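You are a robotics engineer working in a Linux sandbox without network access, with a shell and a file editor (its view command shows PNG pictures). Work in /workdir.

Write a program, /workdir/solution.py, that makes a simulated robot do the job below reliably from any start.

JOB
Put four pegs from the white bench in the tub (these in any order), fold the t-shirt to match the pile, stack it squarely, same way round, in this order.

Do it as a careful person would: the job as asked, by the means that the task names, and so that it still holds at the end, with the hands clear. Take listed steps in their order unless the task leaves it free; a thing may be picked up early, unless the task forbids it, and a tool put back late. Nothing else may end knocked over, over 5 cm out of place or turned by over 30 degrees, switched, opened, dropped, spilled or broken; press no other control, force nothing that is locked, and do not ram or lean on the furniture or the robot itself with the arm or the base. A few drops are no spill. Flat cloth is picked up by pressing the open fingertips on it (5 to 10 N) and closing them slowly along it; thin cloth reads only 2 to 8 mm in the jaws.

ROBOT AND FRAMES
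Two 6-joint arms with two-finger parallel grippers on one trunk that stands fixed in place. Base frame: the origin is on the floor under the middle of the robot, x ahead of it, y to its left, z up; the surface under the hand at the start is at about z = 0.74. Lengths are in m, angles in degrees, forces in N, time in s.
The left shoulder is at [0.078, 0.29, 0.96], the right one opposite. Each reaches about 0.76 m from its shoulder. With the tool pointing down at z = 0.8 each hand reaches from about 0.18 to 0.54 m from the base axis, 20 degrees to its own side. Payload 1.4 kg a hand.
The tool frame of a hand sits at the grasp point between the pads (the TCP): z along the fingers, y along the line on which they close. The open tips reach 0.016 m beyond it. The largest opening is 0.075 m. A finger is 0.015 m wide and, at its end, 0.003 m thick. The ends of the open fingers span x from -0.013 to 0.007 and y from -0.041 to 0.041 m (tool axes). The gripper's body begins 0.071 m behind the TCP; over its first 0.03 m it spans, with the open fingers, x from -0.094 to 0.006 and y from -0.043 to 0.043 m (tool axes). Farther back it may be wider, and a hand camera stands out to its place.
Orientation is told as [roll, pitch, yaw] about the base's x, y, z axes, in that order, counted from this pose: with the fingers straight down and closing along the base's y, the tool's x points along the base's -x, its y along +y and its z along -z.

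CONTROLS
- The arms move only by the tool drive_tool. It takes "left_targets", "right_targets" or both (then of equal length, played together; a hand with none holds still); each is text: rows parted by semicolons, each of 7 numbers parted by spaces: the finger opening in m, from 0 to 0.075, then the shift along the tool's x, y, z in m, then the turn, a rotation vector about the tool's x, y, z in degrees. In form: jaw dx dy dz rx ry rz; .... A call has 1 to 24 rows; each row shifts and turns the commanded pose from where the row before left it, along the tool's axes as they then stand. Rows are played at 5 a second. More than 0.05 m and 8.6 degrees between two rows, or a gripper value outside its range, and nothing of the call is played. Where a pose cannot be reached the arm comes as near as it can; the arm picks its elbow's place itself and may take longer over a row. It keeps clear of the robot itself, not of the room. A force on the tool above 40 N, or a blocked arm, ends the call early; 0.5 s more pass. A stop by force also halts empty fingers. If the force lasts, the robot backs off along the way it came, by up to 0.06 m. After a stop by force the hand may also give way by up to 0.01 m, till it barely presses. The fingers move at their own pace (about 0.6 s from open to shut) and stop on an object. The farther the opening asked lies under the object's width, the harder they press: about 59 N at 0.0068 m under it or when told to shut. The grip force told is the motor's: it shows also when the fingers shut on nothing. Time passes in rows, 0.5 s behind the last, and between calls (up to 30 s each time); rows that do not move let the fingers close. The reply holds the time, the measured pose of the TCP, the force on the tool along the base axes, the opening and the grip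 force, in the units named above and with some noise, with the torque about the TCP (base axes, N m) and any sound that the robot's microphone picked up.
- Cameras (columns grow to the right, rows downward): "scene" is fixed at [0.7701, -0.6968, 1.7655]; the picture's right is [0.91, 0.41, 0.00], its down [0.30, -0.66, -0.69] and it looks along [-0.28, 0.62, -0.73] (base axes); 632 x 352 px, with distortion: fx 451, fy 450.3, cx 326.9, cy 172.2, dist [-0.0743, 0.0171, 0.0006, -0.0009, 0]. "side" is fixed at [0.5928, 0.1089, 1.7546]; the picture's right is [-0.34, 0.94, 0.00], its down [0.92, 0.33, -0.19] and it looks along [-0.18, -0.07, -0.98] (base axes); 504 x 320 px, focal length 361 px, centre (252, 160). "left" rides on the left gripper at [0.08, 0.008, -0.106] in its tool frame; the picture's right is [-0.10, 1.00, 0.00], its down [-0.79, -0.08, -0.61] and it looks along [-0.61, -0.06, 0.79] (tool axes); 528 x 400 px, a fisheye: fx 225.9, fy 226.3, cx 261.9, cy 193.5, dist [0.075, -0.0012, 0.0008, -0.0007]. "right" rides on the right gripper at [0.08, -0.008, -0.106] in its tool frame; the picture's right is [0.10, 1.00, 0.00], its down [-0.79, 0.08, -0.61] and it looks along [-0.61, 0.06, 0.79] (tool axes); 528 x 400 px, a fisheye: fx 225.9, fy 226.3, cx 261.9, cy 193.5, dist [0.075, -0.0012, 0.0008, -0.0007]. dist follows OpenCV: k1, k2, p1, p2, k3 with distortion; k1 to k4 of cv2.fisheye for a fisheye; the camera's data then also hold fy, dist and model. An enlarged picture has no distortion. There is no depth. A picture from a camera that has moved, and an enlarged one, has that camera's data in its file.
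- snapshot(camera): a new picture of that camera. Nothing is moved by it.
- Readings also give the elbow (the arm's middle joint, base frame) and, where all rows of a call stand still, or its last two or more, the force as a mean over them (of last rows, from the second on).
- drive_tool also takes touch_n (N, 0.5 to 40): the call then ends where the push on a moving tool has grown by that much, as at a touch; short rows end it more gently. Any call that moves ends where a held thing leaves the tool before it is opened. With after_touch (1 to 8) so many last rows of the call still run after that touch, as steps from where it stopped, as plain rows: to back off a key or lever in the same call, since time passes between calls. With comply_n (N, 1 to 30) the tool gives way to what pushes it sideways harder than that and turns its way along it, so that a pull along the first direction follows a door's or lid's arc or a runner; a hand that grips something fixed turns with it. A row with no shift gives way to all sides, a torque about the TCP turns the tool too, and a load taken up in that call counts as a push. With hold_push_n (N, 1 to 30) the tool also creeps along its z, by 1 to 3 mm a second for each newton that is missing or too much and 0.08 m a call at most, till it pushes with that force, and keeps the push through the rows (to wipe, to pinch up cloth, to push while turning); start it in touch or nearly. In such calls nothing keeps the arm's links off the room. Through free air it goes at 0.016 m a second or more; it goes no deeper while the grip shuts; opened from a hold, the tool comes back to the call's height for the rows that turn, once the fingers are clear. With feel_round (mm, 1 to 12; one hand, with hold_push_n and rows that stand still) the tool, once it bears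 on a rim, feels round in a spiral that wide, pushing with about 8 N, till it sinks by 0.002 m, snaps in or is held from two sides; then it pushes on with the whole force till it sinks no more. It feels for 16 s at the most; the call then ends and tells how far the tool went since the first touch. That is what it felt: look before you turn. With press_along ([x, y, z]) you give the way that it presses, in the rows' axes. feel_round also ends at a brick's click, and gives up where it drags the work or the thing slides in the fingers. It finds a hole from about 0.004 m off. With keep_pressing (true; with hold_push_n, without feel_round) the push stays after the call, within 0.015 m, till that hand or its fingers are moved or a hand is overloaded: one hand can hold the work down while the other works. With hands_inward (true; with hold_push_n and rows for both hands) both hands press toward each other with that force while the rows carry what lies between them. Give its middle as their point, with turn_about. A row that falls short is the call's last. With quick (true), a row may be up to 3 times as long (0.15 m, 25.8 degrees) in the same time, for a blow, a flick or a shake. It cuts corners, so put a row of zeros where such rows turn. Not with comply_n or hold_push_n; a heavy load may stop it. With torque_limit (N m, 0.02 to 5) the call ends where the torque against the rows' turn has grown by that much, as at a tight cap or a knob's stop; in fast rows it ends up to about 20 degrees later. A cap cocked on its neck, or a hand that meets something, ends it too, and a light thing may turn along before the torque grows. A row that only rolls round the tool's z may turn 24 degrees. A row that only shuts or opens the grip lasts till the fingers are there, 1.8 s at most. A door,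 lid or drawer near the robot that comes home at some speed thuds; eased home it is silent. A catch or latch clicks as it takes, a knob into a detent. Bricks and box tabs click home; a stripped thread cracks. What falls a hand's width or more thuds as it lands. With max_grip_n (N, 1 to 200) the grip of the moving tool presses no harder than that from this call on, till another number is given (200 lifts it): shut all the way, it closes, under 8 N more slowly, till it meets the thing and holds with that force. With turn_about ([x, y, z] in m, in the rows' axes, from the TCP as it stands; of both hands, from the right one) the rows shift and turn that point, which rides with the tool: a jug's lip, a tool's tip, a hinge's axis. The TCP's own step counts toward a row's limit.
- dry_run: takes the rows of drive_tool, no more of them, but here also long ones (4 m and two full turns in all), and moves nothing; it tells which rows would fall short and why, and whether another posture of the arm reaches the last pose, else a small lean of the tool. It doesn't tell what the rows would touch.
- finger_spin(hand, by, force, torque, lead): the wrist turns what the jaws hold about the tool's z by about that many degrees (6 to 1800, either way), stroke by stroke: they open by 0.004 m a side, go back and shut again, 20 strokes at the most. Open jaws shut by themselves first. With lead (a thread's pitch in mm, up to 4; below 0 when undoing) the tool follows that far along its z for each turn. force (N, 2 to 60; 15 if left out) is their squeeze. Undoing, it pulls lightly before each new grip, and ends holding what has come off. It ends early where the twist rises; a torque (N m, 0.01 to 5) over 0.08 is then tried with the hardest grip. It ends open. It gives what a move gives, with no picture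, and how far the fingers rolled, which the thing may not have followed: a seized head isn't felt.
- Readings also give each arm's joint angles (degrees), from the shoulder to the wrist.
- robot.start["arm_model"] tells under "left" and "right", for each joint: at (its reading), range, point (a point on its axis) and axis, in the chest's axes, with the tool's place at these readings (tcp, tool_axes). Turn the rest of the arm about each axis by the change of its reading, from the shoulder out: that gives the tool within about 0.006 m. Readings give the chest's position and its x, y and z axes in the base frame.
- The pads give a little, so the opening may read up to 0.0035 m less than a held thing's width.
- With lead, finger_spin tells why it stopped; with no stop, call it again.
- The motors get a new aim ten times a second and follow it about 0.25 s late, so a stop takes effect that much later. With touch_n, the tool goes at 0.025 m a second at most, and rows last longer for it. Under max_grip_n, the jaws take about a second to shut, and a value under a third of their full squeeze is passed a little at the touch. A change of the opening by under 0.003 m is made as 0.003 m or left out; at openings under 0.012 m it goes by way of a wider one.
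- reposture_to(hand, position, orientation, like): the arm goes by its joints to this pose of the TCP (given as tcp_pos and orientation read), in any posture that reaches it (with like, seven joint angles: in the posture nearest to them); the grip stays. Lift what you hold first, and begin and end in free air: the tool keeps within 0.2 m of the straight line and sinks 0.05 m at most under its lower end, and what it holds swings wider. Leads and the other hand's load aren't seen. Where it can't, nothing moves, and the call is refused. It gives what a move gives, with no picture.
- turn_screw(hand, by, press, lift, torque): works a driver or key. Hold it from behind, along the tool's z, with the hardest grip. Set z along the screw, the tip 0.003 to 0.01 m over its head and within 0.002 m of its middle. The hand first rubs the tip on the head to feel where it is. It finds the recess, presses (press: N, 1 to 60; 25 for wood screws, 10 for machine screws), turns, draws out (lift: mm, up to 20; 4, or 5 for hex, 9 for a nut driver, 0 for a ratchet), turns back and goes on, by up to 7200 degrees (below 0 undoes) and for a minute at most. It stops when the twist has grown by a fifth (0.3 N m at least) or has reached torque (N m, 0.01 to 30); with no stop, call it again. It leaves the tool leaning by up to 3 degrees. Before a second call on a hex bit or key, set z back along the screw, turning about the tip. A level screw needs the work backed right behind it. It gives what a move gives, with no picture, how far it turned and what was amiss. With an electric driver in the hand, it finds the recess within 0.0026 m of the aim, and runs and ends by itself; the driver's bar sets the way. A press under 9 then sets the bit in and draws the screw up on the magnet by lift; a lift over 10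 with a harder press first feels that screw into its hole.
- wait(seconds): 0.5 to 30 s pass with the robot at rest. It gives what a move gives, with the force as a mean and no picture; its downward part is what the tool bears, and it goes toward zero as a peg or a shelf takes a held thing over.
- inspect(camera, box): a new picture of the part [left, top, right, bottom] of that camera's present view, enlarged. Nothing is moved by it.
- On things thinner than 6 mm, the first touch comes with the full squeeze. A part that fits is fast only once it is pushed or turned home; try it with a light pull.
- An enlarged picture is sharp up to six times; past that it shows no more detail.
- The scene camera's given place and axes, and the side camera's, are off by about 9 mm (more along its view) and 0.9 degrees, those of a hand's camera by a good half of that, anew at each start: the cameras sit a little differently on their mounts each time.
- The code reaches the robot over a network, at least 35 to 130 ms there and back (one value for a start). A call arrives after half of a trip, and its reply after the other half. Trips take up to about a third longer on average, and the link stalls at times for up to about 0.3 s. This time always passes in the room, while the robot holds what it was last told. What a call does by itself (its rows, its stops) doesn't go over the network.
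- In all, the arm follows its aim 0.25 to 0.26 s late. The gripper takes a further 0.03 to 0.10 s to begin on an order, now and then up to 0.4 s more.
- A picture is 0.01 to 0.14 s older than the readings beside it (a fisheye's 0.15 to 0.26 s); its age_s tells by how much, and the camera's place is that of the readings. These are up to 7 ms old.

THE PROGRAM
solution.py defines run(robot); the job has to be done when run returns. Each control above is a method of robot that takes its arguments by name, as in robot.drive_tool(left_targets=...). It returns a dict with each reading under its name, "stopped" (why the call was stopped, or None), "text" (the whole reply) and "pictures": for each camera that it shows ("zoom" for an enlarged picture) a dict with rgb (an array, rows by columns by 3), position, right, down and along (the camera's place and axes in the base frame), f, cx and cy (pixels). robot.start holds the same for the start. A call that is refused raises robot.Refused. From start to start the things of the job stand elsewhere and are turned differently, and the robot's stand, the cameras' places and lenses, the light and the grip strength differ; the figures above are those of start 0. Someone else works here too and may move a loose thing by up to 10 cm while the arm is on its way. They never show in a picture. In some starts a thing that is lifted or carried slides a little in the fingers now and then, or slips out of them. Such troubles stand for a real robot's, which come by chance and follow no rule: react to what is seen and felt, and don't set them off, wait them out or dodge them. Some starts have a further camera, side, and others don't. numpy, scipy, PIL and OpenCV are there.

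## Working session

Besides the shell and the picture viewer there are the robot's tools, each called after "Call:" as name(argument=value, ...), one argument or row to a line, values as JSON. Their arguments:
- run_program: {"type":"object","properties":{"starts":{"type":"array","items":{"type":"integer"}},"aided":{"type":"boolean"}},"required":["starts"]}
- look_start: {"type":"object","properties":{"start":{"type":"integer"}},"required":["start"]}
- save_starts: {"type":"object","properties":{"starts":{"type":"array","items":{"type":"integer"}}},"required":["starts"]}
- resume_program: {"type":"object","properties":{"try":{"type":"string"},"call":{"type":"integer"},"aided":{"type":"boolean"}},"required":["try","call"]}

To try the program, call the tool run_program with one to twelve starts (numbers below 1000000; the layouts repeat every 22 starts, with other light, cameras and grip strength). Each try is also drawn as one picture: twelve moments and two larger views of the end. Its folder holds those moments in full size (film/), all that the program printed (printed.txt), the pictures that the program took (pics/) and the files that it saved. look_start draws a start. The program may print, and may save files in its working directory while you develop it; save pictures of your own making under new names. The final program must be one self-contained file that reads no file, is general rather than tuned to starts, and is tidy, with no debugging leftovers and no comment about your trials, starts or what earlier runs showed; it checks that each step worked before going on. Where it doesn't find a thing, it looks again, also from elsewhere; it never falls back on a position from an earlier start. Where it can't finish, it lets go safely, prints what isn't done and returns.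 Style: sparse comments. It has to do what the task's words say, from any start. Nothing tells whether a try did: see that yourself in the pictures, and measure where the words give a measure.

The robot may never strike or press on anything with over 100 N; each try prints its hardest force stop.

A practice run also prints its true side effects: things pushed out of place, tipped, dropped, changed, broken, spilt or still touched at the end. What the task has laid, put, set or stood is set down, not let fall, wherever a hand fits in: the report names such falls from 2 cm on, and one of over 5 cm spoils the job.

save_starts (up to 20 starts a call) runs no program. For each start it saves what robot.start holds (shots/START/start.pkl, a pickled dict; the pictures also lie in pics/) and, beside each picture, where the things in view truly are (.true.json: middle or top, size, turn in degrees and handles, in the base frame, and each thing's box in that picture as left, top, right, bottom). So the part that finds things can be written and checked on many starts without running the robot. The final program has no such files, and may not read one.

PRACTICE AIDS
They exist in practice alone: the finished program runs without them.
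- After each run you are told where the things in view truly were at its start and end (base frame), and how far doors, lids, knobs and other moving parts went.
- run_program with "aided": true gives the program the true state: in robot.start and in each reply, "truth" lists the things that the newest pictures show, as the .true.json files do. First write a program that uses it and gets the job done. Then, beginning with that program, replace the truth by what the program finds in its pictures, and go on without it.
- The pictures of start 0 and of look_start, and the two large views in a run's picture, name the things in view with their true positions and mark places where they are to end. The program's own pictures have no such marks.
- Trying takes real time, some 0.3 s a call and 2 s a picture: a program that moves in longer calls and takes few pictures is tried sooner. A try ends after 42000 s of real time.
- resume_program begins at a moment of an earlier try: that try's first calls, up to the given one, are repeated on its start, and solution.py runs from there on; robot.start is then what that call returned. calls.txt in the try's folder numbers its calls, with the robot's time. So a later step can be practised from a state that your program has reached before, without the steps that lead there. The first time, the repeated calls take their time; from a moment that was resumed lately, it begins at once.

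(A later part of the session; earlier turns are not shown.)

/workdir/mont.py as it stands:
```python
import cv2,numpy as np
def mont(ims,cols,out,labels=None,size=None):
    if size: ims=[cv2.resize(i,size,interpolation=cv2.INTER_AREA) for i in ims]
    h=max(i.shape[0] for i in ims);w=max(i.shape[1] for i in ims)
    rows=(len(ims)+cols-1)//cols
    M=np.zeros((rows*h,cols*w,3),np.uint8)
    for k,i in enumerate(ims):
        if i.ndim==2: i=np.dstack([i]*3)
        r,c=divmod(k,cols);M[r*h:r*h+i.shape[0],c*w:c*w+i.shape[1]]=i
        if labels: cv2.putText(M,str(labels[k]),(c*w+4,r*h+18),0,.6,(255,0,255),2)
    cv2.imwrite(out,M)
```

```bash
cd /workdir; cat src/e_bench.py src/f_pegs.py
```

```text
# ---------------------------------------------------------------- what lies on the bench

PEG_HALF = np.array([0.039, 0.009])
TUB_HALF = np.array([0.065, 0.055])
TUB_RIM = BENCH + 0.05
PILE_HALF = np.array([0.118, 0.105])
PILE_TOP = BENCH + 0.041
PRINT_PLACE = -0.04


def distance_to(points, frame, half):
    return norm(np.maximum(abs(frame.local(points)) - half, 0))


def beyond(points, frame, half):
    """How far points lie beyond the sides of a rectangle; below zero inside it."""
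    return (abs(frame.local(points)) - half).max(-1)


class Bench:
    """Where the pegs, the tub, the pile and the shirt were seen last."""

    def __init__(self, body):
        self.body = body
        self.eyes = Eyes(body)
        self.grid = Grid((0.08, -0.86), (0.9, 0.68), 0.003)
        self.edge = Frame((0.16, 0), 0)
        self.sights, self.pegs = [], []
        self.tub = self.pile = self.shirt = None
        self.pile_fit, self.pile_covered = 0.0, False

    def survey(self):
        """Parks the arms and looks at the whole bench with every camera."""
        self.body.park()
        self.sights = self.eyes.overview()
        self.find_things()

    def get_bearings(self):
        """The first survey, with a round of closer looks that calibrates the cameras and the arms."""
        self.survey()
        marks = at([thing.origin for thing in self.find_pegs() + [self.tub] if thing] or [(0.5, 0)], BENCH)
        closer = []
        for hand in HANDS:
            for joints in self.eyes.viewpoints(hand, marks, 6):
                Move(self.body).swing({hand: joints, OTHER[hand]: PARK}).pause(4).play()
                closer.append(self.eyes.look(hand))
        self.survey()
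        self.eyes.calibrate(self.sights + closer)
        log("bias", [self.body.arm[h].bias for h in HANDS])  #DEV
        self.find_edge()
        self.pile = None
        self.find_things()
        if self.pile_fit < 0.75 or not self.tub or self.shirt is None:
            self.pile = None
            self.search()

    def look_closer(self, hand, xy, yaw=None, height=0.27):
        """A picture by one hand from above a place, or from as near to it as the arm gets."""
        arm = self.body.arm[hand]
        xy = arm.base + unit(xy - arm.base) * np.clip(0.6 * norm(xy - arm.base) + 0.11, 0.28, 0.55)
        plan = self.body.plan({hand: [Station(at(xy, BENCH + height), arm.bearing(xy) if yaw is None else yaw, SUPPLE)]})
        if not plan:
            raise Failure("the hand cannot get there to look")
        Move(self.body).begin(plan, 0.02).pause(3).play()
        return self.eyes.look(hand)

    def look_down(self, hand, point):
        """A picture by one hand from as straight above a point as the arm allows."""
        Move(self.body).swing({hand: self.eyes.lookout(hand, point), OTHER[hand]: PARK}, {hand: 0.015}).pause(7).play()
        return self.eyes.look(hand)

    def search(self):
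        """Looks over the bench from other places too."""
        self.body.park()
        self.sights = self.eyes.overview()
        for hand in HANDS:
            for x, y in ((0.3, 0.05), (0.6, 0.1), (0.55, 0.36), (0.32, 0.36)):
                with contextlib.suppress(Failure):
                    self.sights.append(self.look_closer(hand, np.array([x, y if hand == "left" else -1.5 * y])))
        self.find_things()

    def near(self, y):
        """The x at which the bench begins."""
        return (self.edge.axes[0] @ self.edge.origin - self.edge.axes[0, 1] * np.asarray(y)) / self.edge.axes[0, 0]

    def find_edge(self):
        floor, white = (footprint(self.sights, colour, self.grid, [BENCH]) > 0.5 for colour in ("floor", "white"))
        points = self.grid.xy[1:-4][floor[:-5] & ~floor[1:-4] & morph(white, cv2.MORPH_OPEN, 5)[5:]]
        points = points[(points[:, 1] > -0.65) & (points[:, 1] < 0.4) & (points[:, 0] < 0.6)]
        best = 50
        for yaw in np.arange(-60, 60.1, 1):
            depth = np.sort(points @ way(yaw))
            support = np.searchsorted(depth, depth + 0.01) - np.arange(len(depth))
            if len(depth) and support.max() > best:
                best, self.edge = support.max(), Frame(way(yaw) * (depth[support.argmax()] + 0.007), yaw)
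        log("edge", self.edge.origin, self.edge.yaw, best)  #DEV

    def find_things(self):
        grid, room = self.grid, self.body.room
        if not self.pile_covered:
            self.find_pile()
        self.shirt = self.find_shirt(self.sights)
        self.tub = self.tub and self.find_tub(Grid(self.tub.origin - 0.12, self.tub.origin + 0.12, 0.003)) or self.find_tub(grid)
        for name in ("tub", "pile", "shirt"):
            room.boxes.pop(name, None)
        if self.tub:
            room.boxes["tub"] = self.tub, TUB_HALF, BENCH, TUB_RIM
            room.wall = max(room.wall, self.tub.origin[1] + 0.075)
        if self.pile:
            room.boxes["pile"] = self.pile, PILE_HALF, BENCH, PILE_TOP + 0.02 * self.pile_covered
        log("seen", [(n, f.origin, round(f.yaw)) for n, f in [("tub", self.tub), ("pile", self.pile)] if f], self.pile_fit)  #DEV

    def find_shirt(self, sights):
        cloth = morph(footprint(sights, "garment", self.grid, [BENCH + 0.009]) > 0.55, cv2.MORPH_OPEN, 1)
        loose = cloth & ~self.grid.within(self.pile, PILE_HALF + 0.025) if self.pile else cloth
        for blob in self.grid.blobs(loose, 0.008):
            hull = filled(blob, convex=True)
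            printed = hull & (footprint(sights, "print", self.grid, [BENCH + 0.012]) > 0.5)
            if self.tub:
                printed &= ~self.grid.within(self.tub, TUB_HALF + 0.03)
            return filled(blob | hull & morph(morph(printed, cv2.MORPH_OPEN, 1), cv2.MORPH_DILATE, 19))
        return None

    def find_pegs(self):
        grid = self.grid
        red = morph(footprint(self.sights, "peg", grid, [BENCH + 0.009]) > 0.4, cv2.MORPH_CLOSE, 1)
        red &= self.edge.local(grid.xy)[..., 0] > -0.03
        if self.tub:
            red &= ~grid.within(self.tub, TUB_HALF - 0.004)
        self.pegs = [self.peg_in(blob) for blob in grid.blobs(red, 0.0005)]
        self.body.room.wall = max([self.body.room.wall] + [peg.origin[1] + 0.075 for peg in self.pegs])
        log("pegs", [(f.origin, round(f.yaw)) for f in self.pegs])  #DEV
        return self.pegs

    def peg_in(self, blob):
        box, (length, width) = box_of(self.grid.xy[blob])
        if length < 0.1 and width < 0.033:
            return box
        return matches(self.grid.outline(blob), outline_of(corners_of(PEG_HALF)), 3)[0].frame

    def find_tub(self, grid):
        yellow = footprint(self.sights, "tub", grid, [TUB_RIM - 0.025, TUB_RIM]) > 0.55
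        for blob in grid.blobs(morph(yellow & (self.edge.local(grid.xy)[..., 0] > -0.03), cv2.MORPH_CLOSE, 3), 0.005):
            box, size = box_of(grid.xy[blob])
            if abs(size - 2 * TUB_HALF).max() < 0.025 and blob.sum() == blob[1:-1, 1:-1].sum():
                return box
        return None

    def fit_pile(self, guess):
        """Moves the pattern of a folded shirt (cloth, print, bare bench around) to where the pictures suit it best."""
        grid = Grid(guess.origin - 0.25, guess.origin + 0.25, 0.005)
        cloth = 2 * footprint(self.sights, "cloth", grid, [PILE_TOP - 0.012], 0.5) - 1
        points = Grid((-0.15, -0.135), (0.151, 0.136), 0.015).xy.reshape(-1, 2)
        printed = beyond(points, Frame((PRINT_PLACE, 0), 0), (0.058, 0.07)) < 0
        pattern = np.where(printed, -0.5, np.clip(-beyond(points, Frame((0, 0), 0), PILE_HALF) / 0.008, -1, 1))
        nudges, frame = np.array(list(itertools.product((0, -1, 1), repeat=3))), guess
        for size in (0.02, 0.014, 0.01, 0.007, 0.004, 0.002):
            frames = [Frame(frame.origin + size * nudge[:2], frame.yaw + 400 * size * nudge[2]) for nudge in nudges]
            blurred = cv2.GaussianBlur(cloth, (0, 0), 1 + 100 * size)
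            frame = frames[np.argmax(grid.sample(blurred, [f.world(points) for f in frames]) @ pattern)]
        return grid.sample(cloth, frame.world(points)) @ pattern / abs(pattern).sum(), frame

    def find_pile(self):
        """Follows the pile from where it was, or finds it by its print; its frame points from the fold to the collar."""
        fits = [self.fit_pile(self.pile)] if self.pile else []
        if all(fit < 0.7 for fit, _ in fits):
            prints = []
            for mark in (mark for sight in self.sights for mark in sight.marks(["print"])):
                if all(norm(mark.frame.origin - other.origin) > 0.05 for other in prints):
                    prints.append(mark.frame)
            guesses = [Frame(f.origin - PRINT_PLACE * way(f.yaw + side), f.yaw + side) for f in prints for side in (90, -90)]
            fits += [self.fit_pile(guess) for guess in guesses
                     if not self.pile or abs(wrap(guess.yaw - self.pile.yaw)) < 60 and norm(guess.origin - self.pile.origin) < 0.16]
        self.pile_fit, frame = max(fits, key=lambda fit: fit[0], default=(0, None))
        if self.pile_fit > 0.5:
            self.pile = frame

    def is_free(self, points):
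        """Whether fingertips can come down on the bench at all of these places."""
        gaps = [distance_to(points, thing, half) - 0.03 for thing, half in ((self.tub, TUB_HALF), (self.pile, PILE_HALF)) if thing]
        return np.min([self.edge.local(points)[:, 0], *gaps]) > 0

    def free_spot(self, wish, radius, pegs, weights=(1, 1)):
        """The clear place within the left arm's easy reach that is nearest to the wish."""
        spots = Grid((0.3, -0.05), (0.56, 0.381), 0.01).xy.reshape(-1, 2)
        gaps = [self.edge.local(spots)[:, 0]] + [distance_to(spots, peg, PEG_HALF) for peg in pegs]
        if self.shirt is not None:
            gaps.append(cKDTree(self.grid.xy[self.shirt][::7]).query(spots)[0])
        if "tub" in self.body.room.boxes:
            gaps.append(distance_to(spots, self.tub, TUB_HALF))
        return spots[np.argmin(norm((spots - wish) * weights) + 50 * np.maximum(radius - np.min(gaps, 0), 0))]

    def tub_has_moved(self, hand):
        """Whether the hand's camera shows bare bench where the tub was seen."""
        grid = Grid(self.tub.origin - 0.1, self.tub.origin + 0.1, 0.004)
        white, clear, tub = self.eyes.look(hand).map(("white", "clear", "tub"), grid, TUB_RIM - 0.015)
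        log("tub moved?", (white * clear * (1 - tub))[grid.within(self.tub, TUB_HALF - 0.008)].mean())  #DEV
        return (white * clear * (1 - tub))[grid.within(self.tub, TUB_HALF - 0.008)].mean() > 0.12
# ---------------------------------------------------------------- pegs and tub

TUB_SIDING = np.array([0.48, 0.38])


def cheapest(plans):
    return min(filter(None, plans), key=lambda plan: plan.cost, default=None)


def priced(plan, extra, limit=np.inf):
    return plan._replace(cost=plan.cost + extra) if plan and plan.cost < limit else None


class Pegs:
    """Puts pegs in the tub, and shifts the tub when it is too far off or in the way."""

    def __init__(self, bench):
        self.bench, self.body = bench, bench.body
        self.stored = self.turns = 0
        self.tub_home = self.tub_yaw = None
        self.doubted = False

    def mind_heap(self):
        if self.bench.shirt is not None:
            box, size = box_of(self.bench.grid.xy[self.bench.shirt])
            self.body.room.boxes["shirt"] = box, np.maximum(size / 2 - 0.035, 0.01), BENCH, BENCH + 0.065

    def transfer(self, hand, peg, spot=None):
        """The best plan for picking a peg up and setting it down level, in the tub or else on a spot of the bench."""
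        out, plans = self.body.arm[hand].bearing, []
        if spot is None:
            (place, height), grips, limit = self.next_berth(), [0], 4
        else:
            place, height = Frame(spot, peg.yaw + out(spot) - out(peg.origin)), BENCH + 0.006
            grips, limit = [0, -0.015, 0.015, -0.027, 0.027], 25
        for grip, flip in itertools.product(grips, (0, 180)):
            here, there = peg.world([grip, 0]), Frame(place.origin, place.yaw + flip).world([grip, 0])
            twist = wrap(place.yaw + flip - peg.yaw - out(there) + out(here))
            yaw = peg.yaw + out(there) - out(here) + twist
            away = np.array([max(TRUNK_HALF[0] + 0.085 - here[0], 0), 0])
            path = [Station(at(here + away, BENCH + 0.1), peg.yaw),
                    Station(at(here + away / 8, BENCH + 0.03), peg.yaw, LOOSE, STIFF),
                    Station(at(here, BENCH + 0.004), peg.yaw, (0.14, 0.02, 0.17), RIGID),
                    Station(at(there, BENCH + 0.14), yaw, LOOSE, (0, 0.2, 0.2)),
                    Station(at(there, BENCH + 0.07), yaw, LOOSE, RIGID), Station(at(there, height), yaw, SUPPLE, RIGID)]
            if abs(twist) < 125:
                plans.append(priced(self.body.plan({hand: path}, 0.045), 200 * abs(grip), limit))
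        return cheapest(plans)

    def next_berth(self):
        """The pegs lie along the tub, two on its floor and the further ones on these."""
        tub, upper = self.bench.tub, self.stored > 1
        return Frame(tub.origin + 0.015 * (-1) ** self.stored * way(wrap(tub.yaw - 20, 180) + 110), tub.yaw), \
            BENCH + (0.027 if upper else 0.014)

    def relay(self):
        """A spot for a peg that cannot go into the tub at one go."""
        return self.bench.free_spot((0.45, 0.12), 0.085, self.bench.pegs)

    def store_one(self):
        bench, arms = self.bench, self.body.arm
        self.mind_heap()
        if norm(bench.tub.origin - arms["left"].base) > 0.545:
            return self.set_tub_aside()
        self.turns += 1
        peg = bench.pegs[self.turns % len(bench.pegs)]
        hands = sorted(HANDS, key=lambda h: abs(norm(peg.origin - arms[h].base) - 0.35))
        for spot, hand in itertools.product((None, self.relay()), hands):
            if self.transfer(hand, peg, spot):
                return self.move_peg(hand, peg, spot)
        return self.hook(hands[0], peg)

    def sight_peg(self, hand, peg):
        """The peg as the hand above it sees it; a sighting off its known place has to be confirmed."""
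        bench, last = self.bench, peg
        for _ in range(3):
            seen = [mark.frame for mark in bench.eyes.look(hand).marks(["peg"])]
            seen = [f for f in seen if norm(f.origin - peg.origin) < 0.12 and norm(f.origin - bench.tub.origin) > 0.06
                    and all(norm(f.origin - other.origin) > 0.02 for other in bench.pegs if other is not peg)]
            log("peg", hand, peg.origin, [f.origin - peg.origin for f in seen])  #DEV
            before, last = last, min(seen, key=lambda f: norm(f.origin - peg.origin), default=peg)
            if norm(last.origin - before.origin) < 0.008:
                break
            self.body.call("wait", seconds=0.5)
        return last

    def move_peg(self, hand, peg, spot):
        body, plan = self.body, self.transfer(hand, peg, spot)
        Move(body).begin(plan, 0.045).pause(4).play(max_grip_n=200)
        peg = self.sight_peg(hand, peg)
        spot = spot if self.transfer(hand, peg, spot) else self.relay()
        plan = self.transfer(hand, peg, spot)
        if not plan:
            return self.hook(hand, peg)
        Move(body).begin(plan).take(plan, 1, speed=0.17).take(plan, 2, speed=0.05).pause(2).grip([hand], 0, 4).play()
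        log("gripped", plan.cost, body.tip(hand), body.width(hand), body.force(hand))  #DEV
        if not 0.008 < body.width(hand) < 0.03:
            raise Failure("the fingers missed the peg")
        Move(body).take(plan, 0).begin(plan, station=3).pause(3).play()
        if spot is None and self.bench.tub_has_moved(hand):
            self.bench.survey()
            if not (self.bench.tub and (plan := self.transfer(hand, peg))):
                raise Failure("the tub has moved out of reach")
            Move(body).begin(plan, station=3).pause(2).play()
        lowered = Move(body).take(plan, 4, speed=0.15).take(plan, 5, speed=0.06).attempt()
        log("lowered", body.tip(hand), body.tip(hand) - tip_of(plan.poses[hand][5]), body.width(hand), body.force(hand))  #DEV
        if not lowered or body.width(hand) < 0.006 or body.pose(hand)[0][2] > plan.poses[hand][5][0][2] + 0.013:
            Move(body).take(plan, 4, speed=0.12).take(plan, 3).play()
            raise Failure("the peg did not get down to its place")
        Move(body).grip([hand], body.width(hand) + 0.012).pause(2).take(plan, 4, speed=0.12).take(plan, 3).play()
        self.stored += spot is None

    def hook(self, hand, peg):
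        """Sets the shut fingertips behind a peg that is too far off or too near the trunk to grip, and draws it away."""
        arm = self.body.arm[hand]
        far_off = norm(peg.origin - arm.base) > 0.45
        out, firm, spins = (arm.bearing(peg.origin), SUPPLE, (-25, 0, 25)) if far_off else (180, LOOSE, (0, 60, 120))
        along, across = peg.axes * np.where(peg.axes @ way(out) < 0, -1, 1)[:, None]
        pull, slant = -unit(across + 1.5 * way(out)), (0, 0) if far_off else (-40, 0)
        for back, behind in ((0.004, 0.028), (0.014, 0.024), (0.024, 0.022), (0.03, 0.016)):
            spot = peg.origin - back * along + behind * across
            entry = spot if far_off else spot - (0.062 - back) * along + 0.012 * pull
            tips = at([entry + (0.03 if far_off else 0.06) * pull, entry, spot, spot + 0.085 * pull, spot + 0.075 * pull],
                      BENCH + np.array([0.07, 0.03 if far_off else 0.008, 0.001, 0.001, 0.08]))
            paths = ([Station(tip, out + spin, firm, STIFF, slant) for tip in tips] for spin in spins)
            plan = cheapest(priced(self.body.plan({hand: path}, 0.004), 0, 45) for path in paths)
            if plan:
                log("hook", peg.origin, back, plan.cost, plan.poses[hand][2][1][:, 2])  #DEV
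                return Move(self.body).begin(plan, 0.004).take(plan, 1, speed=0.12).take(plan, 2, speed=0.04).pause(1) \
                    .take(plan, 3, speed=0.05).pause(1).take(plan, 4).play()
        raise Failure("a peg is out of reach")

    def tub_in_the_way(self):
        return self.bench.tub.world(corners_of(TUB_HALF - 0.008))[:, 1].min() < 0.315

    def set_tub_aside(self):
        self.mind_heap()
        self.body.room.boxes.pop("tub", None)
        spot = self.bench.free_spot(TUB_SIDING, 0.12 if self.bench.pegs else 0.085, self.bench.pegs, (1, 3))
        halfway = self.bench.free_spot((0.5, 0.2), 0.12, self.bench.pegs)
        yaws = [yaw for yaw in range(0, 360, 90) if abs(wrap(yaw - (self.tub_home or self.bench.tub).yaw)) < 92]
        self.move_tub([Frame(spot, yaw) for yaw in yaws if yaw % 180 == 0], [Frame(spot, yaw) for yaw in yaws if yaw % 180],
                      [Frame(halfway, yaw) for yaw in yaws])

    def tub_is_home(self):
        tub, home = self.bench.tub, self.tub_home
        return not home or tub and norm(tub.origin - home.origin) < 0.034 and abs(wrap(tub.yaw - home.yaw, 90)) < 20

    def return_tub(self):
        home = self.tub_home
        inward, turned = unit(self.body.arm["left"].base - home.origin), wrap(self.tub_yaw - home.yaw)
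        self.move_tub([home], [Frame(home.origin + 0.015 * inward, home.yaw + spin) for spin in (0, -10, 10)],
                      *([Frame(home.origin + 0.15 * inward, home.yaw + spin)] for spin in (0, turned / 2)))

    def tub_routes(self, tub, goals):
        """Plans, each with its goal, for carrying the tub by one of its walls."""
        lift = 0.03 if self.bench.pegs else 0.013
        for goal, side, along in itertools.product(goals, range(4), (0, -0.022, 0.022)):
            wall = Frame((0, 0), 90 * side).world([TUB_HALF[side % 2] - 0.003, along])
            spin, yaw = wrap(goal.yaw - tub.yaw), tub.yaw + 90 * side + 90
            path = []
            for share, up in ((0, 0.09), (0, 0.036), (0, 0), (0, lift), (0.5, lift), (1, lift), (1, -0.002), (1, 0.08)):
                frame = Frame(tub.origin + share * (goal.origin - tub.origin), tub.yaw + share * spin)
                path.append(Station(at(frame.world(wall), TUB_RIM - 0.021 + up), yaw + share * spin,
                                    LOOSE if up else (0.4, 0.04, 0.6), RIGID if 1 < len(path) < 7 else STIFF))
            plan = abs(spin) < 100 and priced(self.body.plan({"left": path}, 0.04), 150 * abs(along) + abs(spin) / 30, 40)
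            if plan:
                yield plan, goal

    def move_tub(self, *choices):
        """Carries the tub to a goal of the first choice that the arm can serve."""
        body, tub, hand = self.body, self.bench.tub, "left"
        if self.tub_home:
            tub = Frame(tub.origin, self.tub_yaw + wrap(tub.yaw - self.tub_yaw, 90))
        body.room.boxes.pop("tub", None)
        routes = next(filter(None, (list(self.tub_routes(tub, goals)) for goals in choices)), None)
        body.room.boxes["tub"] = tub, TUB_HALF, BENCH, TUB_RIM
        if not routes:
            raise Failure("the tub cannot be reached")
        plan, goal = min(routes, key=lambda route: route[0].cost)
        log("tub plan", plan.cost, goal.origin, goal.yaw, plan.poses[hand][2][1][:, 2])  #DEV
        Move(body).begin(plan, 0.04).pause(2).play()
        self.doubted = not self.doubted and self.bench.tub_has_moved(hand)
        if self.doubted:
            raise Failure("the tub has moved")
        Move(body).take(plan, 1, speed=0.15).take(plan, 2, speed=0.05).pause(1).grip([hand], 0, 4).pause(2).play(max_grip_n=30)
        log("tub gripped", body.tip(hand), body.width(hand), body.force(hand))  #DEV
        if body.width(hand) < 0.001:
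            raise Failure("the fingers missed the tub's wall")
        self.tub_home, self.tub_yaw = self.tub_home or tub, tub.yaw + wrap(goal.yaw - tub.yaw) / 2
        Move(body).take(plan, 3, speed=0.06).take(plan, 4, 5, speed=0.13).pause(1).take(plan, 6, speed=0.04).pause(1).play()
        self.tub_yaw = goal.yaw
        Move(body).grip([hand], 0.025).pause(2).take(plan, 7, speed=0.12).play(max_grip_n=200)
```

```bash
cd /workdir; cat exp/devlib.py exp/main.py; cat sq.py pv.py pc.py; tail -40 runs/027_start232/log.txt | cut -c1-330
```

```text
import time, traceback, pickle
np.set_printoptions(precision=3,suppress=True,linewidth=200)
_T0=time.time(); _S={'t':0,'n':0,'truth':None,'lines':[]}
def _f(x):
    if isinstance(x,(float,np.floating)): return round(float(x),4)
    if isinstance(x,(list,tuple)): return [_f(y) for y in x]
    return x
def log(*a):
    with open('log.txt','a') as f: print('[%d %.0fs %.0f]'%(_S['n'],_S['t'],time.time()-_T0),*map(_f,a),file=f)
class Spy:
    def __init__(s,r):
        s.r=r; s.start=dict(r.start); s.Refused=r.Refused; _S['truth']=r.start.get('truth'); _S['robot']=s
        _S['model']=s.start.get('arm_model')
    def __getattr__(s,k):
        def f(**kw):
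            _S['n']+=1
            o=getattr(s.r,k)(**kw)
            _S['t']=o.get('time_s',_S['t'])
            if 'truth' in o and any(t['name']=='teal t-shirt' for t in o['truth']): _S['truth']=o['truth']
            for l in o['text'].split('\n'):
                if k in('drive_tool','wait','reposture_to') and not l.startswith(('left_','right_','chest','time_s')) and l and 'allow a turn' not in l and 'stops so far' not in l: log('  >',l[:400])
            return o
        return f
_REC=[]
def keep(name,now):
    if len(_REC)<20 and 'BOT' not in globals():
        _REC.append((name,{k:v for k,v in now.items() if k not in('pictures','truth')},now['pictures'][name]))
        if len(_REC)==20: pickle.dump((dict(_REC[0][1],arm_model=_S['model']),_REC),open('rec.pkl','wb'))
def shirt():
    t=[t for t in _S['truth'] or [] if t['name']=='teal t-shirt']; return t[0] if t else None
def _dump(label,sights,**more):
    V=[dict({k:v for k,v in s.__dict__.items() if k not in('masks','colour')},clear=np.packbits(s.masks['clear']>0)) for s in sights]
    _S['k']=_S.get('k',0)+1
    with open('steps%02d.pkl'%(_S['k']//6),'ab') as f: pickle.dump(dict(label=label,n=_S['n'],t=_S['t'],sights=V,lines=_S['lines'],truth=shirt(),**more),f)
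    _S['lines']=[]
def draw(points,label=None,bench=None):
    _S['lines'].append(np.array(points))
    if label:
        _dump(label,bench.sights,pile=bench.pile and(bench.pile.origin,bench.pile.yaw),outline=None if bench.shirt is None else bench.grid.outline(bench.shirt).points)
        t=shirt()
        if t: log('truth',{k:v for k,v in t.items() if k not in('name','centre','corners','box')})
def held(tag):
    if 'BOT' in globals(): log(tag,[BOT.held(h) for h in HANDS])
    if tag!='pinch': _dump(tag,[_S['eyes'].look(c) for c in (['scene'] if tag=='hang' else ['scene','right','left','side'])])
def in_time(job):
    return job.tries[job.shirt.work]<V.get('steps',99) and time.time()-_T0<V.get('limit',9e9)+{'loose':0,'one side':400,'strip':800,'packet':2200}[job.shirt.stage] or 0
def prepare(job):
    B=job.bench;_S['eyes']=B.eyes
    if 'BOT' in globals():
        V.clear();V.update(getattr(BOT,'V',{}))
        if not BOT.pegs: B.survey();B.find_edge();B.eyes.errors={0:0};job.pegs.stored=4
    log('variant',V)
def finish(job,undone):
    if job.bench.pile: draw(job.bench.pile.world(corners_of(PILE_HALF)),'end',job.bench)
    log('END',undone,job.tries[job.shirt.work],BOT.score() if 'BOT' in globals() else '')
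def checkpoint(job):
    B=job.bench
    if B.pile and 'BOT' not in globals(): pickle.dump((_S['model'],B.eyes.errors,[job.body.arm[h].bias for h in HANDS],B.edge.origin,B.edge.yaw,B.pile.origin,B.pile.yaw),open('state.pkl','wb'))
import sys,glob,re
for d in sorted(glob.glob('runs/%s_*'%sys.argv[1])):
    out=[];cur=None
    for l in open(d+'/log.txt'):
        t=l.split('] ',1)[-1]
        if t.startswith('STEP S'): out.append({'one':'far','strip':'half','packet':'K','loose':'?'}[t.split()[2]])
        elif t.startswith('choice') and 'None' not in t: out[-1]=('' if out[-1]=='?' else '!')+t.split()[1]
        elif t.startswith('FAIL') and out: out[-1]+='(x)' if 'get hold' in t else '(F:%s)'%t[5:30].strip()
        elif t.startswith('start over'): out[-1]+='(over)'
    print(d.split('start')[-1],l.split(']')[0][1:],' '.join(out))
# pv.py <dirs> [n=1]: packet before the tow (own frame) and after it (pile frame), contrast raised
exec(open('/workdir/show.py').read().split("if __name__")[0])
K=dict(cols=4,res=.00075,n=1,pre=1);K.update({a.split('=')[0]:eval(a.split('=')[1]) for a in sys.argv[1:] if '=' in a});ims=[];L=[];R=K['res']
def framed(v,f,z):
    X,Y=np.meshgrid(np.arange(.165,-.165,-R),np.arange(.16,-.16,-R),indexing='ij');p=v.project(at(f.world(np.dstack([X,Y])),z)).astype(np.float32)
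    im=cv2.remap(v.rgb,p,None,cv2.INTER_CUBIC).astype(np.float32);im=cv2.GaussianBlur(im,(0,0),1);im=im+1.3*(im-cv2.GaussianBlur(im,(0,0),5));g=np.median(im[(abs(X)<.1)&(abs(Y)<.1)][:,1])
    im=np.clip(im*165/g,0,255).astype(np.uint8)[...,::-1].copy()
    for k,c in((0,(255,0,0)),(.025,(0,0,255))): cv2.polylines(im,[np.int32(([.165,.16]-corners_of(PILE_HALF+k))[:,::-1]/R)],True,c)
    return im
for d in [a for a in sys.argv[1:] if '=' not in a]:
    S=steps(d);name=d.split('start')[-1];k=0
    for i,s in enumerate(S):
        if s['label']=='packet':
            c=s['lines'][-1];k=0
            if K['pre'] and any(q['label']=='tow' for q in S[i:i+2]) or K['pre']>1: ims.append(framed(s['sights'][-1],Frame(c.mean(0),heading(c[0]-c[1])),.755));L.append(name+' packet')
        if s['label']=='lies':
            k+=1
            if k<=K['n'] or K['n']<0 and(k==1 or not any(q['label']=='lies' for q in S[i+1:i+3])): ims.append(framed(s['sights'][-1],Frame(*s['pile']),.792));L.append(name+' lies %d'%k)
mont(ims,K['cols'],'/workdir/v/a.png',L)
# pc.py run:call ... -> v/a.png (pictures of these calls)
import sys,glob,re,cv2
from mont import mont
def pics(run):
    C=[int(l.split()[0].strip(':.')) for l in open('runs/%s/calls.txt'%run) if 'snapshot' in l]
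    P=sorted([p for p in glob.glob('runs/%s/pics/*.png'%run) if '/000_' not in p],key=lambda p:int(p.split('/')[-1].split('_')[0]))
    return dict(zip(C,P))
if __name__=='__main__':
    A=[a for a in sys.argv[1:] if ':' in a];o=dict(a.split('=') for a in sys.argv[1:] if '=' in a)
    mont([cv2.imread(pics(a.split(':')[0])[int(a.split(':')[1])]) for a in A],int(o.get('cols',3)),'v/a.png',A)
[257 426s 6968] pinched [[0.4106, 0.1021, 0.7469], [0.4444, -0.1452, 0.738]] [0.0042, 0.0039] [15.3, 9.2]
[258 428s 7031] stretch 0.2395 0.2341
[259 429s 7051] stretch 0.2943 0.2851
[260 430s 7070] stretch 0.3348 0.3235
[261 431s 7087] stretch 0.3677 0.346
[268 439s 7212] seen [['tub', array([0.486, 0.38 ]), 0], ['pile', array([ 0.536, -0.488]), -47]] 0.7377
[268 439s 7212] STEP Shirt.work loose
[268 439s 7212] choice any [[0.5425, 0.1975], [0.3802, -0.1115]] 1.666
[269 444s 7268] pinched [[0.5525, 0.2018, 0.7447], [0.3826, -0.1168, 0.7393]] [0.0026, 0.0036] [11.8, 11.6]
[270 447s 7303] stretch 0.353 0.3596
[271 448s 7317] stretch 0.413 0.4106
[272 449s 7326] stretch 0.473 0.4655
[273 450s 7338] stretch 0.5199 0.4958
[280 463s 7493] seen [['tub', array([0.485, 0.38 ]), 0], ['pile', array([ 0.538, -0.49 ]), -47]] 0.7068
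[280 463s 7493] STEP Shirt.work loose
[280 463s 7493] choice any [[0.5837, 0.212], [0.5957, -0.1362]] 2.0466
[281 469s 7531] pinched [[0.5939, 0.213, 0.7437], [0.5976, -0.1384, 0.7371]] [0.0026, 0.0031] [11.2, 10.0]
[282 472s 7577] stretch 0.3524 0.3547
[283 473s 7592] stretch 0.4124 0.3988
[284 473s 7604] stretch 0.4424 0.4145
[291 482s 7689] seen [['tub', array([0.486, 0.38 ]), 0], ['pile', array([ 0.536, -0.488]), -47]] 0.7343
[291 482s 7689] STEP Shirt.work loose
[291 482s 7689] choice sleeves [[0.3631, 0.1815], [0.6946, 0.037]] None
[291 482s 7689] choice sleeves [[0.6946, 0.037], [0.3631, 0.1815]] None
[291 482s 7689] choice any [[0.3631, 0.1815], [0.6946, 0.037]] None
[291 482s 7689] choice any [[0.6946, 0.037], [0.3631, 0.1815]] None
[291 482s 7689] choice any [[0.6946, 0.037], [0.5025, -0.2207]] None
[291 482s 7689] choice any [[0.3631, 0.1815], [0.6422, -0.0129]] 2.4452
[292 488s 7732] pinched [[0.3653, 0.1839, 0.7434], [0.6445, -0.0206, 0.737]] [0.0034, 0.0039] [17.7, 11.5]
[293 490s 7773] stretch 0.3441 0.342
[294 491s 7794] stretch 0.4041 0.3969
[295 492s 7810] stretch 0.4521 0.4428
[296 493s 7828] stretch 0.4923 0.4716
[303 506s 7980] seen [['tub', array([0.485, 0.38 ]), -180], ['pile', array([ 0.538, -0.49 ]), -48]] 0.71
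[303 506s 7980] STEP Pegs.return_tub loose
[303 506s 7980] tub plan 5.7374 [0.679 0.409] 116.5651 [ 0.003  0.656 -0.755]
[305 510s 7983] tub moved? 0.0
[306 514s 7987] tub gripped [0.549 0.382 0.767] 0.0026 [ 2.2 -0.9 -0.3]
[313 522s 7999] seen [['tub', array([0.68 , 0.404]), 115], ['pile', array([ 0.533, -0.492]), -46]] 0.7255
[313 522s 7999] END the t-shirt is not neatly folded; the t-shirt does not lie squarely on the pile 11 
```

```bash
cd /workdir; for s in 232 224; do echo == $s; grep -n "STEP Stack" runs/027_start$s/log.txt | head -1; awk '/STEP Stack/{f=1} f' runs/027_start$s/log.txt | grep -v "seen\|truth\|choice\|stretch" | head -60 | cut -c1-300; done
```

```text
== 232
99:[181 289s 4494] STEP Stack.work packet
[181 289s 4494] STEP Stack.work packet
[183 293s 4498] pile [ 0.511 -0.419] -25.5267 [ 0.519 -0.432] -26.5267 [0.115 0.101]
[185 298s 4504] packet [0.434 0.146] 93.0 [0.113 0.104] 0.0021 0.9848 [[array([-0.018,  0.003]), -2.2255]]
[185 298s 4504] flaws [0.126 0.104] [0.679 0.083 0.116 0.19  0.088] 0.0989
[185 298s 4504] tow 0.8609 [-0.096 -0.066] [[-0.2351, 0.44], [-0.1078, -0.0744]] -123.5189 -123.2288
[186 303s 4645] pinched [[0.5148, 0.064, 0.7449]] [0.006] [7.5]
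[193 314s 5168] STEP Stack.work packet
[195 318s 5174] lies 1 [-0.005 -0.014] -8.1249 -3.9456 off 0.0314 [-0.127 -0.127] [0.129 0.095] pile moved [-0.005 -0.   ] -0.7703 rough 0.0399
[195 318s 5174] tugs [[0.0261, array([-0.101, -0.071]), array([ 0.003, -0.032])], [0.0194, array([-0.094,  0.079]), array([-0.021, -0.008])]]
[195 318s 5174] tow 0.0069 [-0.094  0.079] [[-0.0865, 0.0779], [-0.1086, 0.0733]] 5.2886 5.2734
[196 322s 5291] pinched [[0.4644, -0.3182, 0.7702]] [0.0] [-0.5]
[196 322s 5291] FAIL the fingers did not get hold of the cloth
[202 327s 5413] STEP Stack.work packet
[204 332s 5417] lies 1 [-0.004 -0.018] -9.583 -2.8846 off 0.0389 [-0.127 -0.133] [0.131 0.091] pile moved [-0.002 -0.   ] 0.072 rough 0.0425
[204 332s 5417] tugs [[0.0334, array([-0.096, -0.066]), array([ 0.003, -0.037])], [0.0216, array([-0.089,  0.075]), array([-0.024, -0.009])]]
[204 332s 5417] tow 0.0076 [-0.089  0.075] [[-0.0797, 0.0709], [-0.1047, 0.0662]] 6.102 6.086
[205 336s 5495] pinched [[0.4664, -0.3278, 0.7672]] [0.0] [0.8]
[205 336s 5495] FAIL the fingers did not get hold of the cloth
[211 340s 5578] STEP Stack.work packet
[213 345s 5583] lies 1 [-0.001 -0.024] -10.8647 -3.0651 off 0.0482 [-0.125 -0.143] [0.135 0.082] pile moved [ 0.001 -0.   ] 1.1394 rough 0.0423
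[213 345s 5583] tugs [[0.0427, array([-0.092, -0.062]), array([ 0.003, -0.042])], [0.0226, array([-0.085,  0.071]), array([-0.034, -0.013])]]
[213 345s 5583] tow 0.0085 [-0.085  0.071] [[-0.0717, 0.0613], [-0.1079, 0.0553]] 9.3196 9.2986
[214 349s 5666] pinched [[0.4684, -0.3361, 0.7658]] [0.0] [0.8]
[214 349s 5666] FAIL the fingers did not get hold of the cloth
[220 353s 5761] STEP Stack.work packet
[222 358s 5766] lies 1 [ 0.008 -0.032] -9.1692 1.8957 off 0.052 [-0.115 -0.149] [0.143 0.081] pile moved [ 0.002 -0.   ] -0.0645 rough 0.05
[222 358s 5766] tugs [[0.0476, array([-0.092, -0.062]), array([ 0.002, -0.032])], [0.0189, array([-0.085,  0.071]), array([-0.042, -0.004])]]
[222 358s 5766] tow 0.0097 [-0.085  0.071] [[-0.0651, 0.0514], [-0.1068, 0.0542]] 8.5585 8.5344
[223 362s 5872] pinched [[0.4708, -0.348, 0.762]] [0.0] [2.2]
[223 362s 5872] FAIL the fingers did not get hold of the cloth
[229 366s 6000] STEP Stack.work packet
[231 371s 6005] lies 1 [ 0.013 -0.039] -10.5748 3.1729 off 0.0625 [-0.114 -0.159] [0.149 0.079] pile moved [0.003 0.   ] 0.2809 rough 0.0501
[231 371s 6005] tugs [[0.0572, array([-0.092, -0.062]), array([ 0.003, -0.037])], [0.022, array([-0.085,  0.071]), array([-0.054, -0.005])]]
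[231 371s 6005] tow 0.0122 [-0.085  0.071] [[-0.0576, 0.046], [-0.1118, 0.051]] 11.1649 11.1364
[232 375s 6099] pinched [[0.4743, -0.3551, 0.7606]] [0.0] [3.3]
[232 375s 6099] FAIL the fingers did not get hold of the cloth
[238 379s 6195] STEP Stack.work packet
[240 384s 6200] lies 1 [ 0.017 -0.045] -12.4859 5.4146 off 0.0729 [-0.116 -0.167] [0.155 0.077] pile moved [0.005 0.   ] 0.9777 rough 0.0561
[240 384s 6200] tugs [[0.0665, array([-0.092, -0.062]), array([ 0.003, -0.048])], [0.0229, array([-0.085,  0.071]), array([-0.062, -0.006])]]
[240 384s 6200] tow 0.0154 [-0.085  0.071] [[-0.051, 0.0425], [-0.1129, 0.0502]] 12.7032 12.6717
[241 388s 6278] pinched [[0.4778, -0.3656, 0.7582]] [0.0] [0.8]
[241 388s 6278] FAIL the fingers did not get hold of the cloth
[247 393s 6355] STEP Stack.work packet
[249 397s 6360] lies 1 [ 0.019 -0.051] -11.6155 5.2185 off 0.0771 [-0.119 -0.172] [0.157 0.07 ] pile moved [0.009 0.   ] 0.2636 rough 0.0527
[249 397s 6360] easiest [0.3631, 0.3644, 0.381]
[250 402s 6460] pinched [[0.5062, -0.4013, 0.7828]] [0.0039] [9.6]
[250 402s 6460] start over
[256 420s 6876] STEP Shirt.work loose
[257 426s 6968] pinched [[0.4106, 0.1021, 0.7469], [0.4444, -0.1452, 0.738]] [0.0042, 0.0039] [15.3, 9.2]
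[268 439s 7212] STEP Shirt.work loose
[269 444s 7268] pinched [[0.5525, 0.2018, 0.7447], [0.3826, -0.1168, 0.7393]] [0.0026, 0.0036] [11.8, 11.6]
[280 463s 7493] STEP Shirt.work loose
[281 469s 7531] pinched [[0.5939, 0.213, 0.7437], [0.5976, -0.1384, 0.7371]] [0.0026, 0.0031] [11.2, 10.0]
[291 482s 7689] STEP Shirt.work loose
[292 488s 7732] pinched [[0.3653, 0.1839, 0.7434], [0.6445, -0.0206, 0.737]] [0.0034, 0.0039] [17.7, 11.5]
[303 506s 7980] STEP Pegs.return_tub loose
[303 506s 7980] tub plan 5.7374 [0.679 0.409] 116.5651 [ 0.003  0.656 -0.755]
[305 510s 7983] tub moved? 0.0
[306 514s 7987] tub gripped [0.549 0.382 0.767] 0.0026 [ 2.2 -0.9 -0.3]
[313 522s 7999] END the t-shirt is not neatly folded; the t-shirt does not lie squarely on the pile 11 
== 224
109:[191 309s 4123] STEP Stack.work packet
[191 309s 4123] STEP Stack.work packet
[193 314s 4127] pile [ 0.526 -0.528] 0.4933 [ 0.527 -0.525] 1.4933 [0.117 0.103]
[195 318s 4133] packet [0.397 0.063] 95.0 [0.108 0.108] 0.0055 0.9599 [[array([-0.017, -0.003]), 2.231]]
[195 318s 4133] flaws [0.124 0.108] [0.501 0.209 0.307 0.501 0.103] 0.1679
[195 318s 4133] tow 0.5727 [-0.093 -0.07 ] [[-0.0395, 0.5202], [-0.1038, -0.0787]] -97.5001 -98.2126
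[196 322s 4265] pinched [[0.484, -0.0095, 0.7459]] [0.0063] [9.6]
[202 332s 4730] STEP Stack.work packet
[204 337s 4737] lies 1 [ 0.006 -0.009] -7.357 -6.6924 off 0.0253 [-0.126 -0.115] [0.11  0.111] pile moved [ 0.001 -0.005] -0.161 rough 0.112
[204 337s 4737] easiest [0.3319, 0.3245, 0.3533]
[205 342s 4913] pinched [[0.4743, -0.4576, 0.7849]] [0.0038] [7.9]
[205 342s 4913] start over
[211 351s 5219] STEP Shirt.work loose
[212 356s 5356] pinched [[0.4718, 0.1007, 0.7483], [0.5119, -0.1423, 0.7407]] [0.0035, 0.0042] [10.6, 6.8]
[222 369s 5666] STEP Shirt.work loose
[223 374s 5744] pinched [[0.4439, 0.2515, 0.7472], [0.2987, -0.0732, 0.7427]] [0.001, 0.0038] [11.8, 8.0]
[223 374s 5744] FAIL the fingers did not get hold of the cloth
[230 381s 5894] STEP Shirt.work loose
[231 387s 6002] pinched [[0.4364, 0.2508, 0.7461], [0.3184, -0.0707, 0.7424]] [0.0035, 0.0046] [11.4, 10.5]
[241 401s 6324] STEP Shirt.work loose
[242 407s 6385] pinched [[0.3181, 0.1973, 0.7441], [0.5608, 0.134, 0.742]] [0.0032, 0.0035] [15.2, 8.2]
[253 421s 6579] STEP Shirt.work loose
[255 429s 6622] pinched [[0.313, -0.1984, 0.7549], [0.5307, -0.1751, 0.7402]] [0.0028, 0.0038] [11.3, 7.1]
[265 443s 6918] STEP Shirt.work loose
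[266 448s 6979] pinched [[0.3026, -0.0682, 0.7534], [0.6358, -0.0429, 0.7406]] [0.0053, 0.0038] [11.0, 6.6]
[277 463s 7209] STEP Shirt.work loose
[278 468s 7252] pinched [[0.5489, 0.1816, 0.7456], [0.4639, -0.2144, 0.7384]] [0.0032, 0.0035] [9.3, 9.0]
[287 480s 7387] STEP Shirt.work one side
[287 480s 7388] one side [ 0.001 -0.013 -0.008] [ 0.012 -0.001] 0.474 [0.0098, 0.0]
[287 480s 7388] easiest [1.2392]
[288 486s 7424] pinched [[0.5594, 0.1639, 0.7465], [0.6404, -0.1645, 0.7393]] [0.0032, 0.0028] [10.0, 6.9]
[294 492s 7497] STEP Shirt.work strip
[294 492s 7497] strip [ 0.406 -0.046] 89.0 [0.234 0.102] 0.0076 0.9689
[294 492s 7498] easiest [2.8013, 12.6724]
[296 500s 7547] pinched [[0.327, -0.2715, 0.7594], [0.4749, -0.2477, 0.7394]] [0.0038, 0.0038] [9.2, 7.9]
[302 508s 7685] STEP Stack.work packet
[304 513s 7689] pile [ 0.526 -0.528] 0.5323 [ 0.527 -0.527] 1.5323 [0.117 0.103]
[306 517s 7693] packet [0.408 0.076] 89.0 [0.123 0.109] 0.0072 0.962 [[array([-0.042,  0.018]), -1.8742]]
[306 517s 7693] flaws [0.123 0.109] [0.414 0.355 0.402 0.475 0.616] 0.0521
[306 517s 7693] tow 0.622 [-0.08  -0.084] [[-0.0227, 0.5218], [-0.0899, -0.0937]] -91.4613 -92.0157
[307 522s 7750] pinched [[0.4991, -0.01, 0.7449]] [0.0066] [8.9]
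[313 532s 7918] STEP Stack.work packet
[315 537s 7922] lies 1 [ 0.002 -0.017] -8.2887 -7.2141 off 0.0352 [-0.124 -0.126] [0.126 0.108] pile moved [0.001 0.013] 4.5952 rough 0.0432
[315 537s 7922] tugs [[0.013, array([-0.09 ,  0.077]), array([-0.031, -0.011])]]
[315 537s 7923] tow 0.0012 [-0.09   0.077] [[-0.0752, 0.0719], [-0.107, 0.0656]] 8.1017 8.0891
[316 542s 7975] pinched [[0.4397, -0.4482, 0.7842]] [0.0053] [7.8]
[322 548s 8040] STEP Stack.work packet
[324 553s 8044] lies 1 [-0.007  0.007] 8.568 4.5665 off 0.0262 [-0.128 -0.11 ] [0.121 0.131] pile moved [ 0.001 -0.001] 1.9243 rough 0.0499
[324 553s 8044] tugs [[0.0219, array([-0.084, -0.088]), array([-0.028,  0.007])]]
[324 553s 8044] tow 0.2173 [-0.084 -0.088] [[-0.0776, -0.092], [-0.1061, -0.0894]] -7.0346 -7.1155
[325 557s 8086] pinched [[0.4501, -0.6338, 0.772]] [0.0] [4.5]
[325 557s 8086] FAIL the fingers did not get hold of the cloth
[331 562s 8123] STEP Stack.work packet
[333 567s 8127] lies 1 [-0.007 -0.022] -0.0959 -7.5391 off 0.0217 [-0.131 -0.132] [0.123 0.107] pile moved [0.003 0.019] 8.5401 rough 0.0439
[333 567s 8127] tugs [[0.0154, array([-0.085,  0.073]), array([-0.011,  0.01 ])]]
[333 567s 8127] tow 0.0009 [-0.085  0.073] [[-0.0925, 0.0513], [-0.1037, 0.0608]] 0.0 -0.0261
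[334 572s 8165] pinched [[0.41, -0.4664, 0.7601]] [0.0] [0.2]
[334 572s 8165] FAIL the fingers did not get hold of the cloth
[340 577s 8205] STEP Stack.work packet
[342 581s 8210] lies 1 [-0.011  0.007] 8.1844 6.3699 off 0.0273 [-0.13  -0.108] [0.124 0.133] pile moved [ 0.011 -0.001] 0.4032 rough 0.0607
[342 581s 8210] tugs [[0.0221, array([-0.081,  0.068]), array([0.005, 0.028])]]
```

```bash
cd /workdir; export OPENBLAS_NUM_THREADS=1; python3 pv.py runs/027_start232 runs/027_start224 n=9 cols=5 res=.001 pre=0; grep -i "folded\|t-shirt\|pile" runs/027_start232/printed.txt | head; ls runs/027_start232
```

```text
Not done: the t-shirt is not neatly folded; the t-shirt does not lie squarely on the pile. Last trouble: the fingers did not get hold of the cloth.
calls.txt
film
film.png
log.txt
pics
printed.txt
rec.pkl
solution.py
state.pkl
steps00.pkl
steps01.pkl
steps02.pkl
steps03.pkl
steps04.pkl
steps05.pkl
steps06.pkl
```

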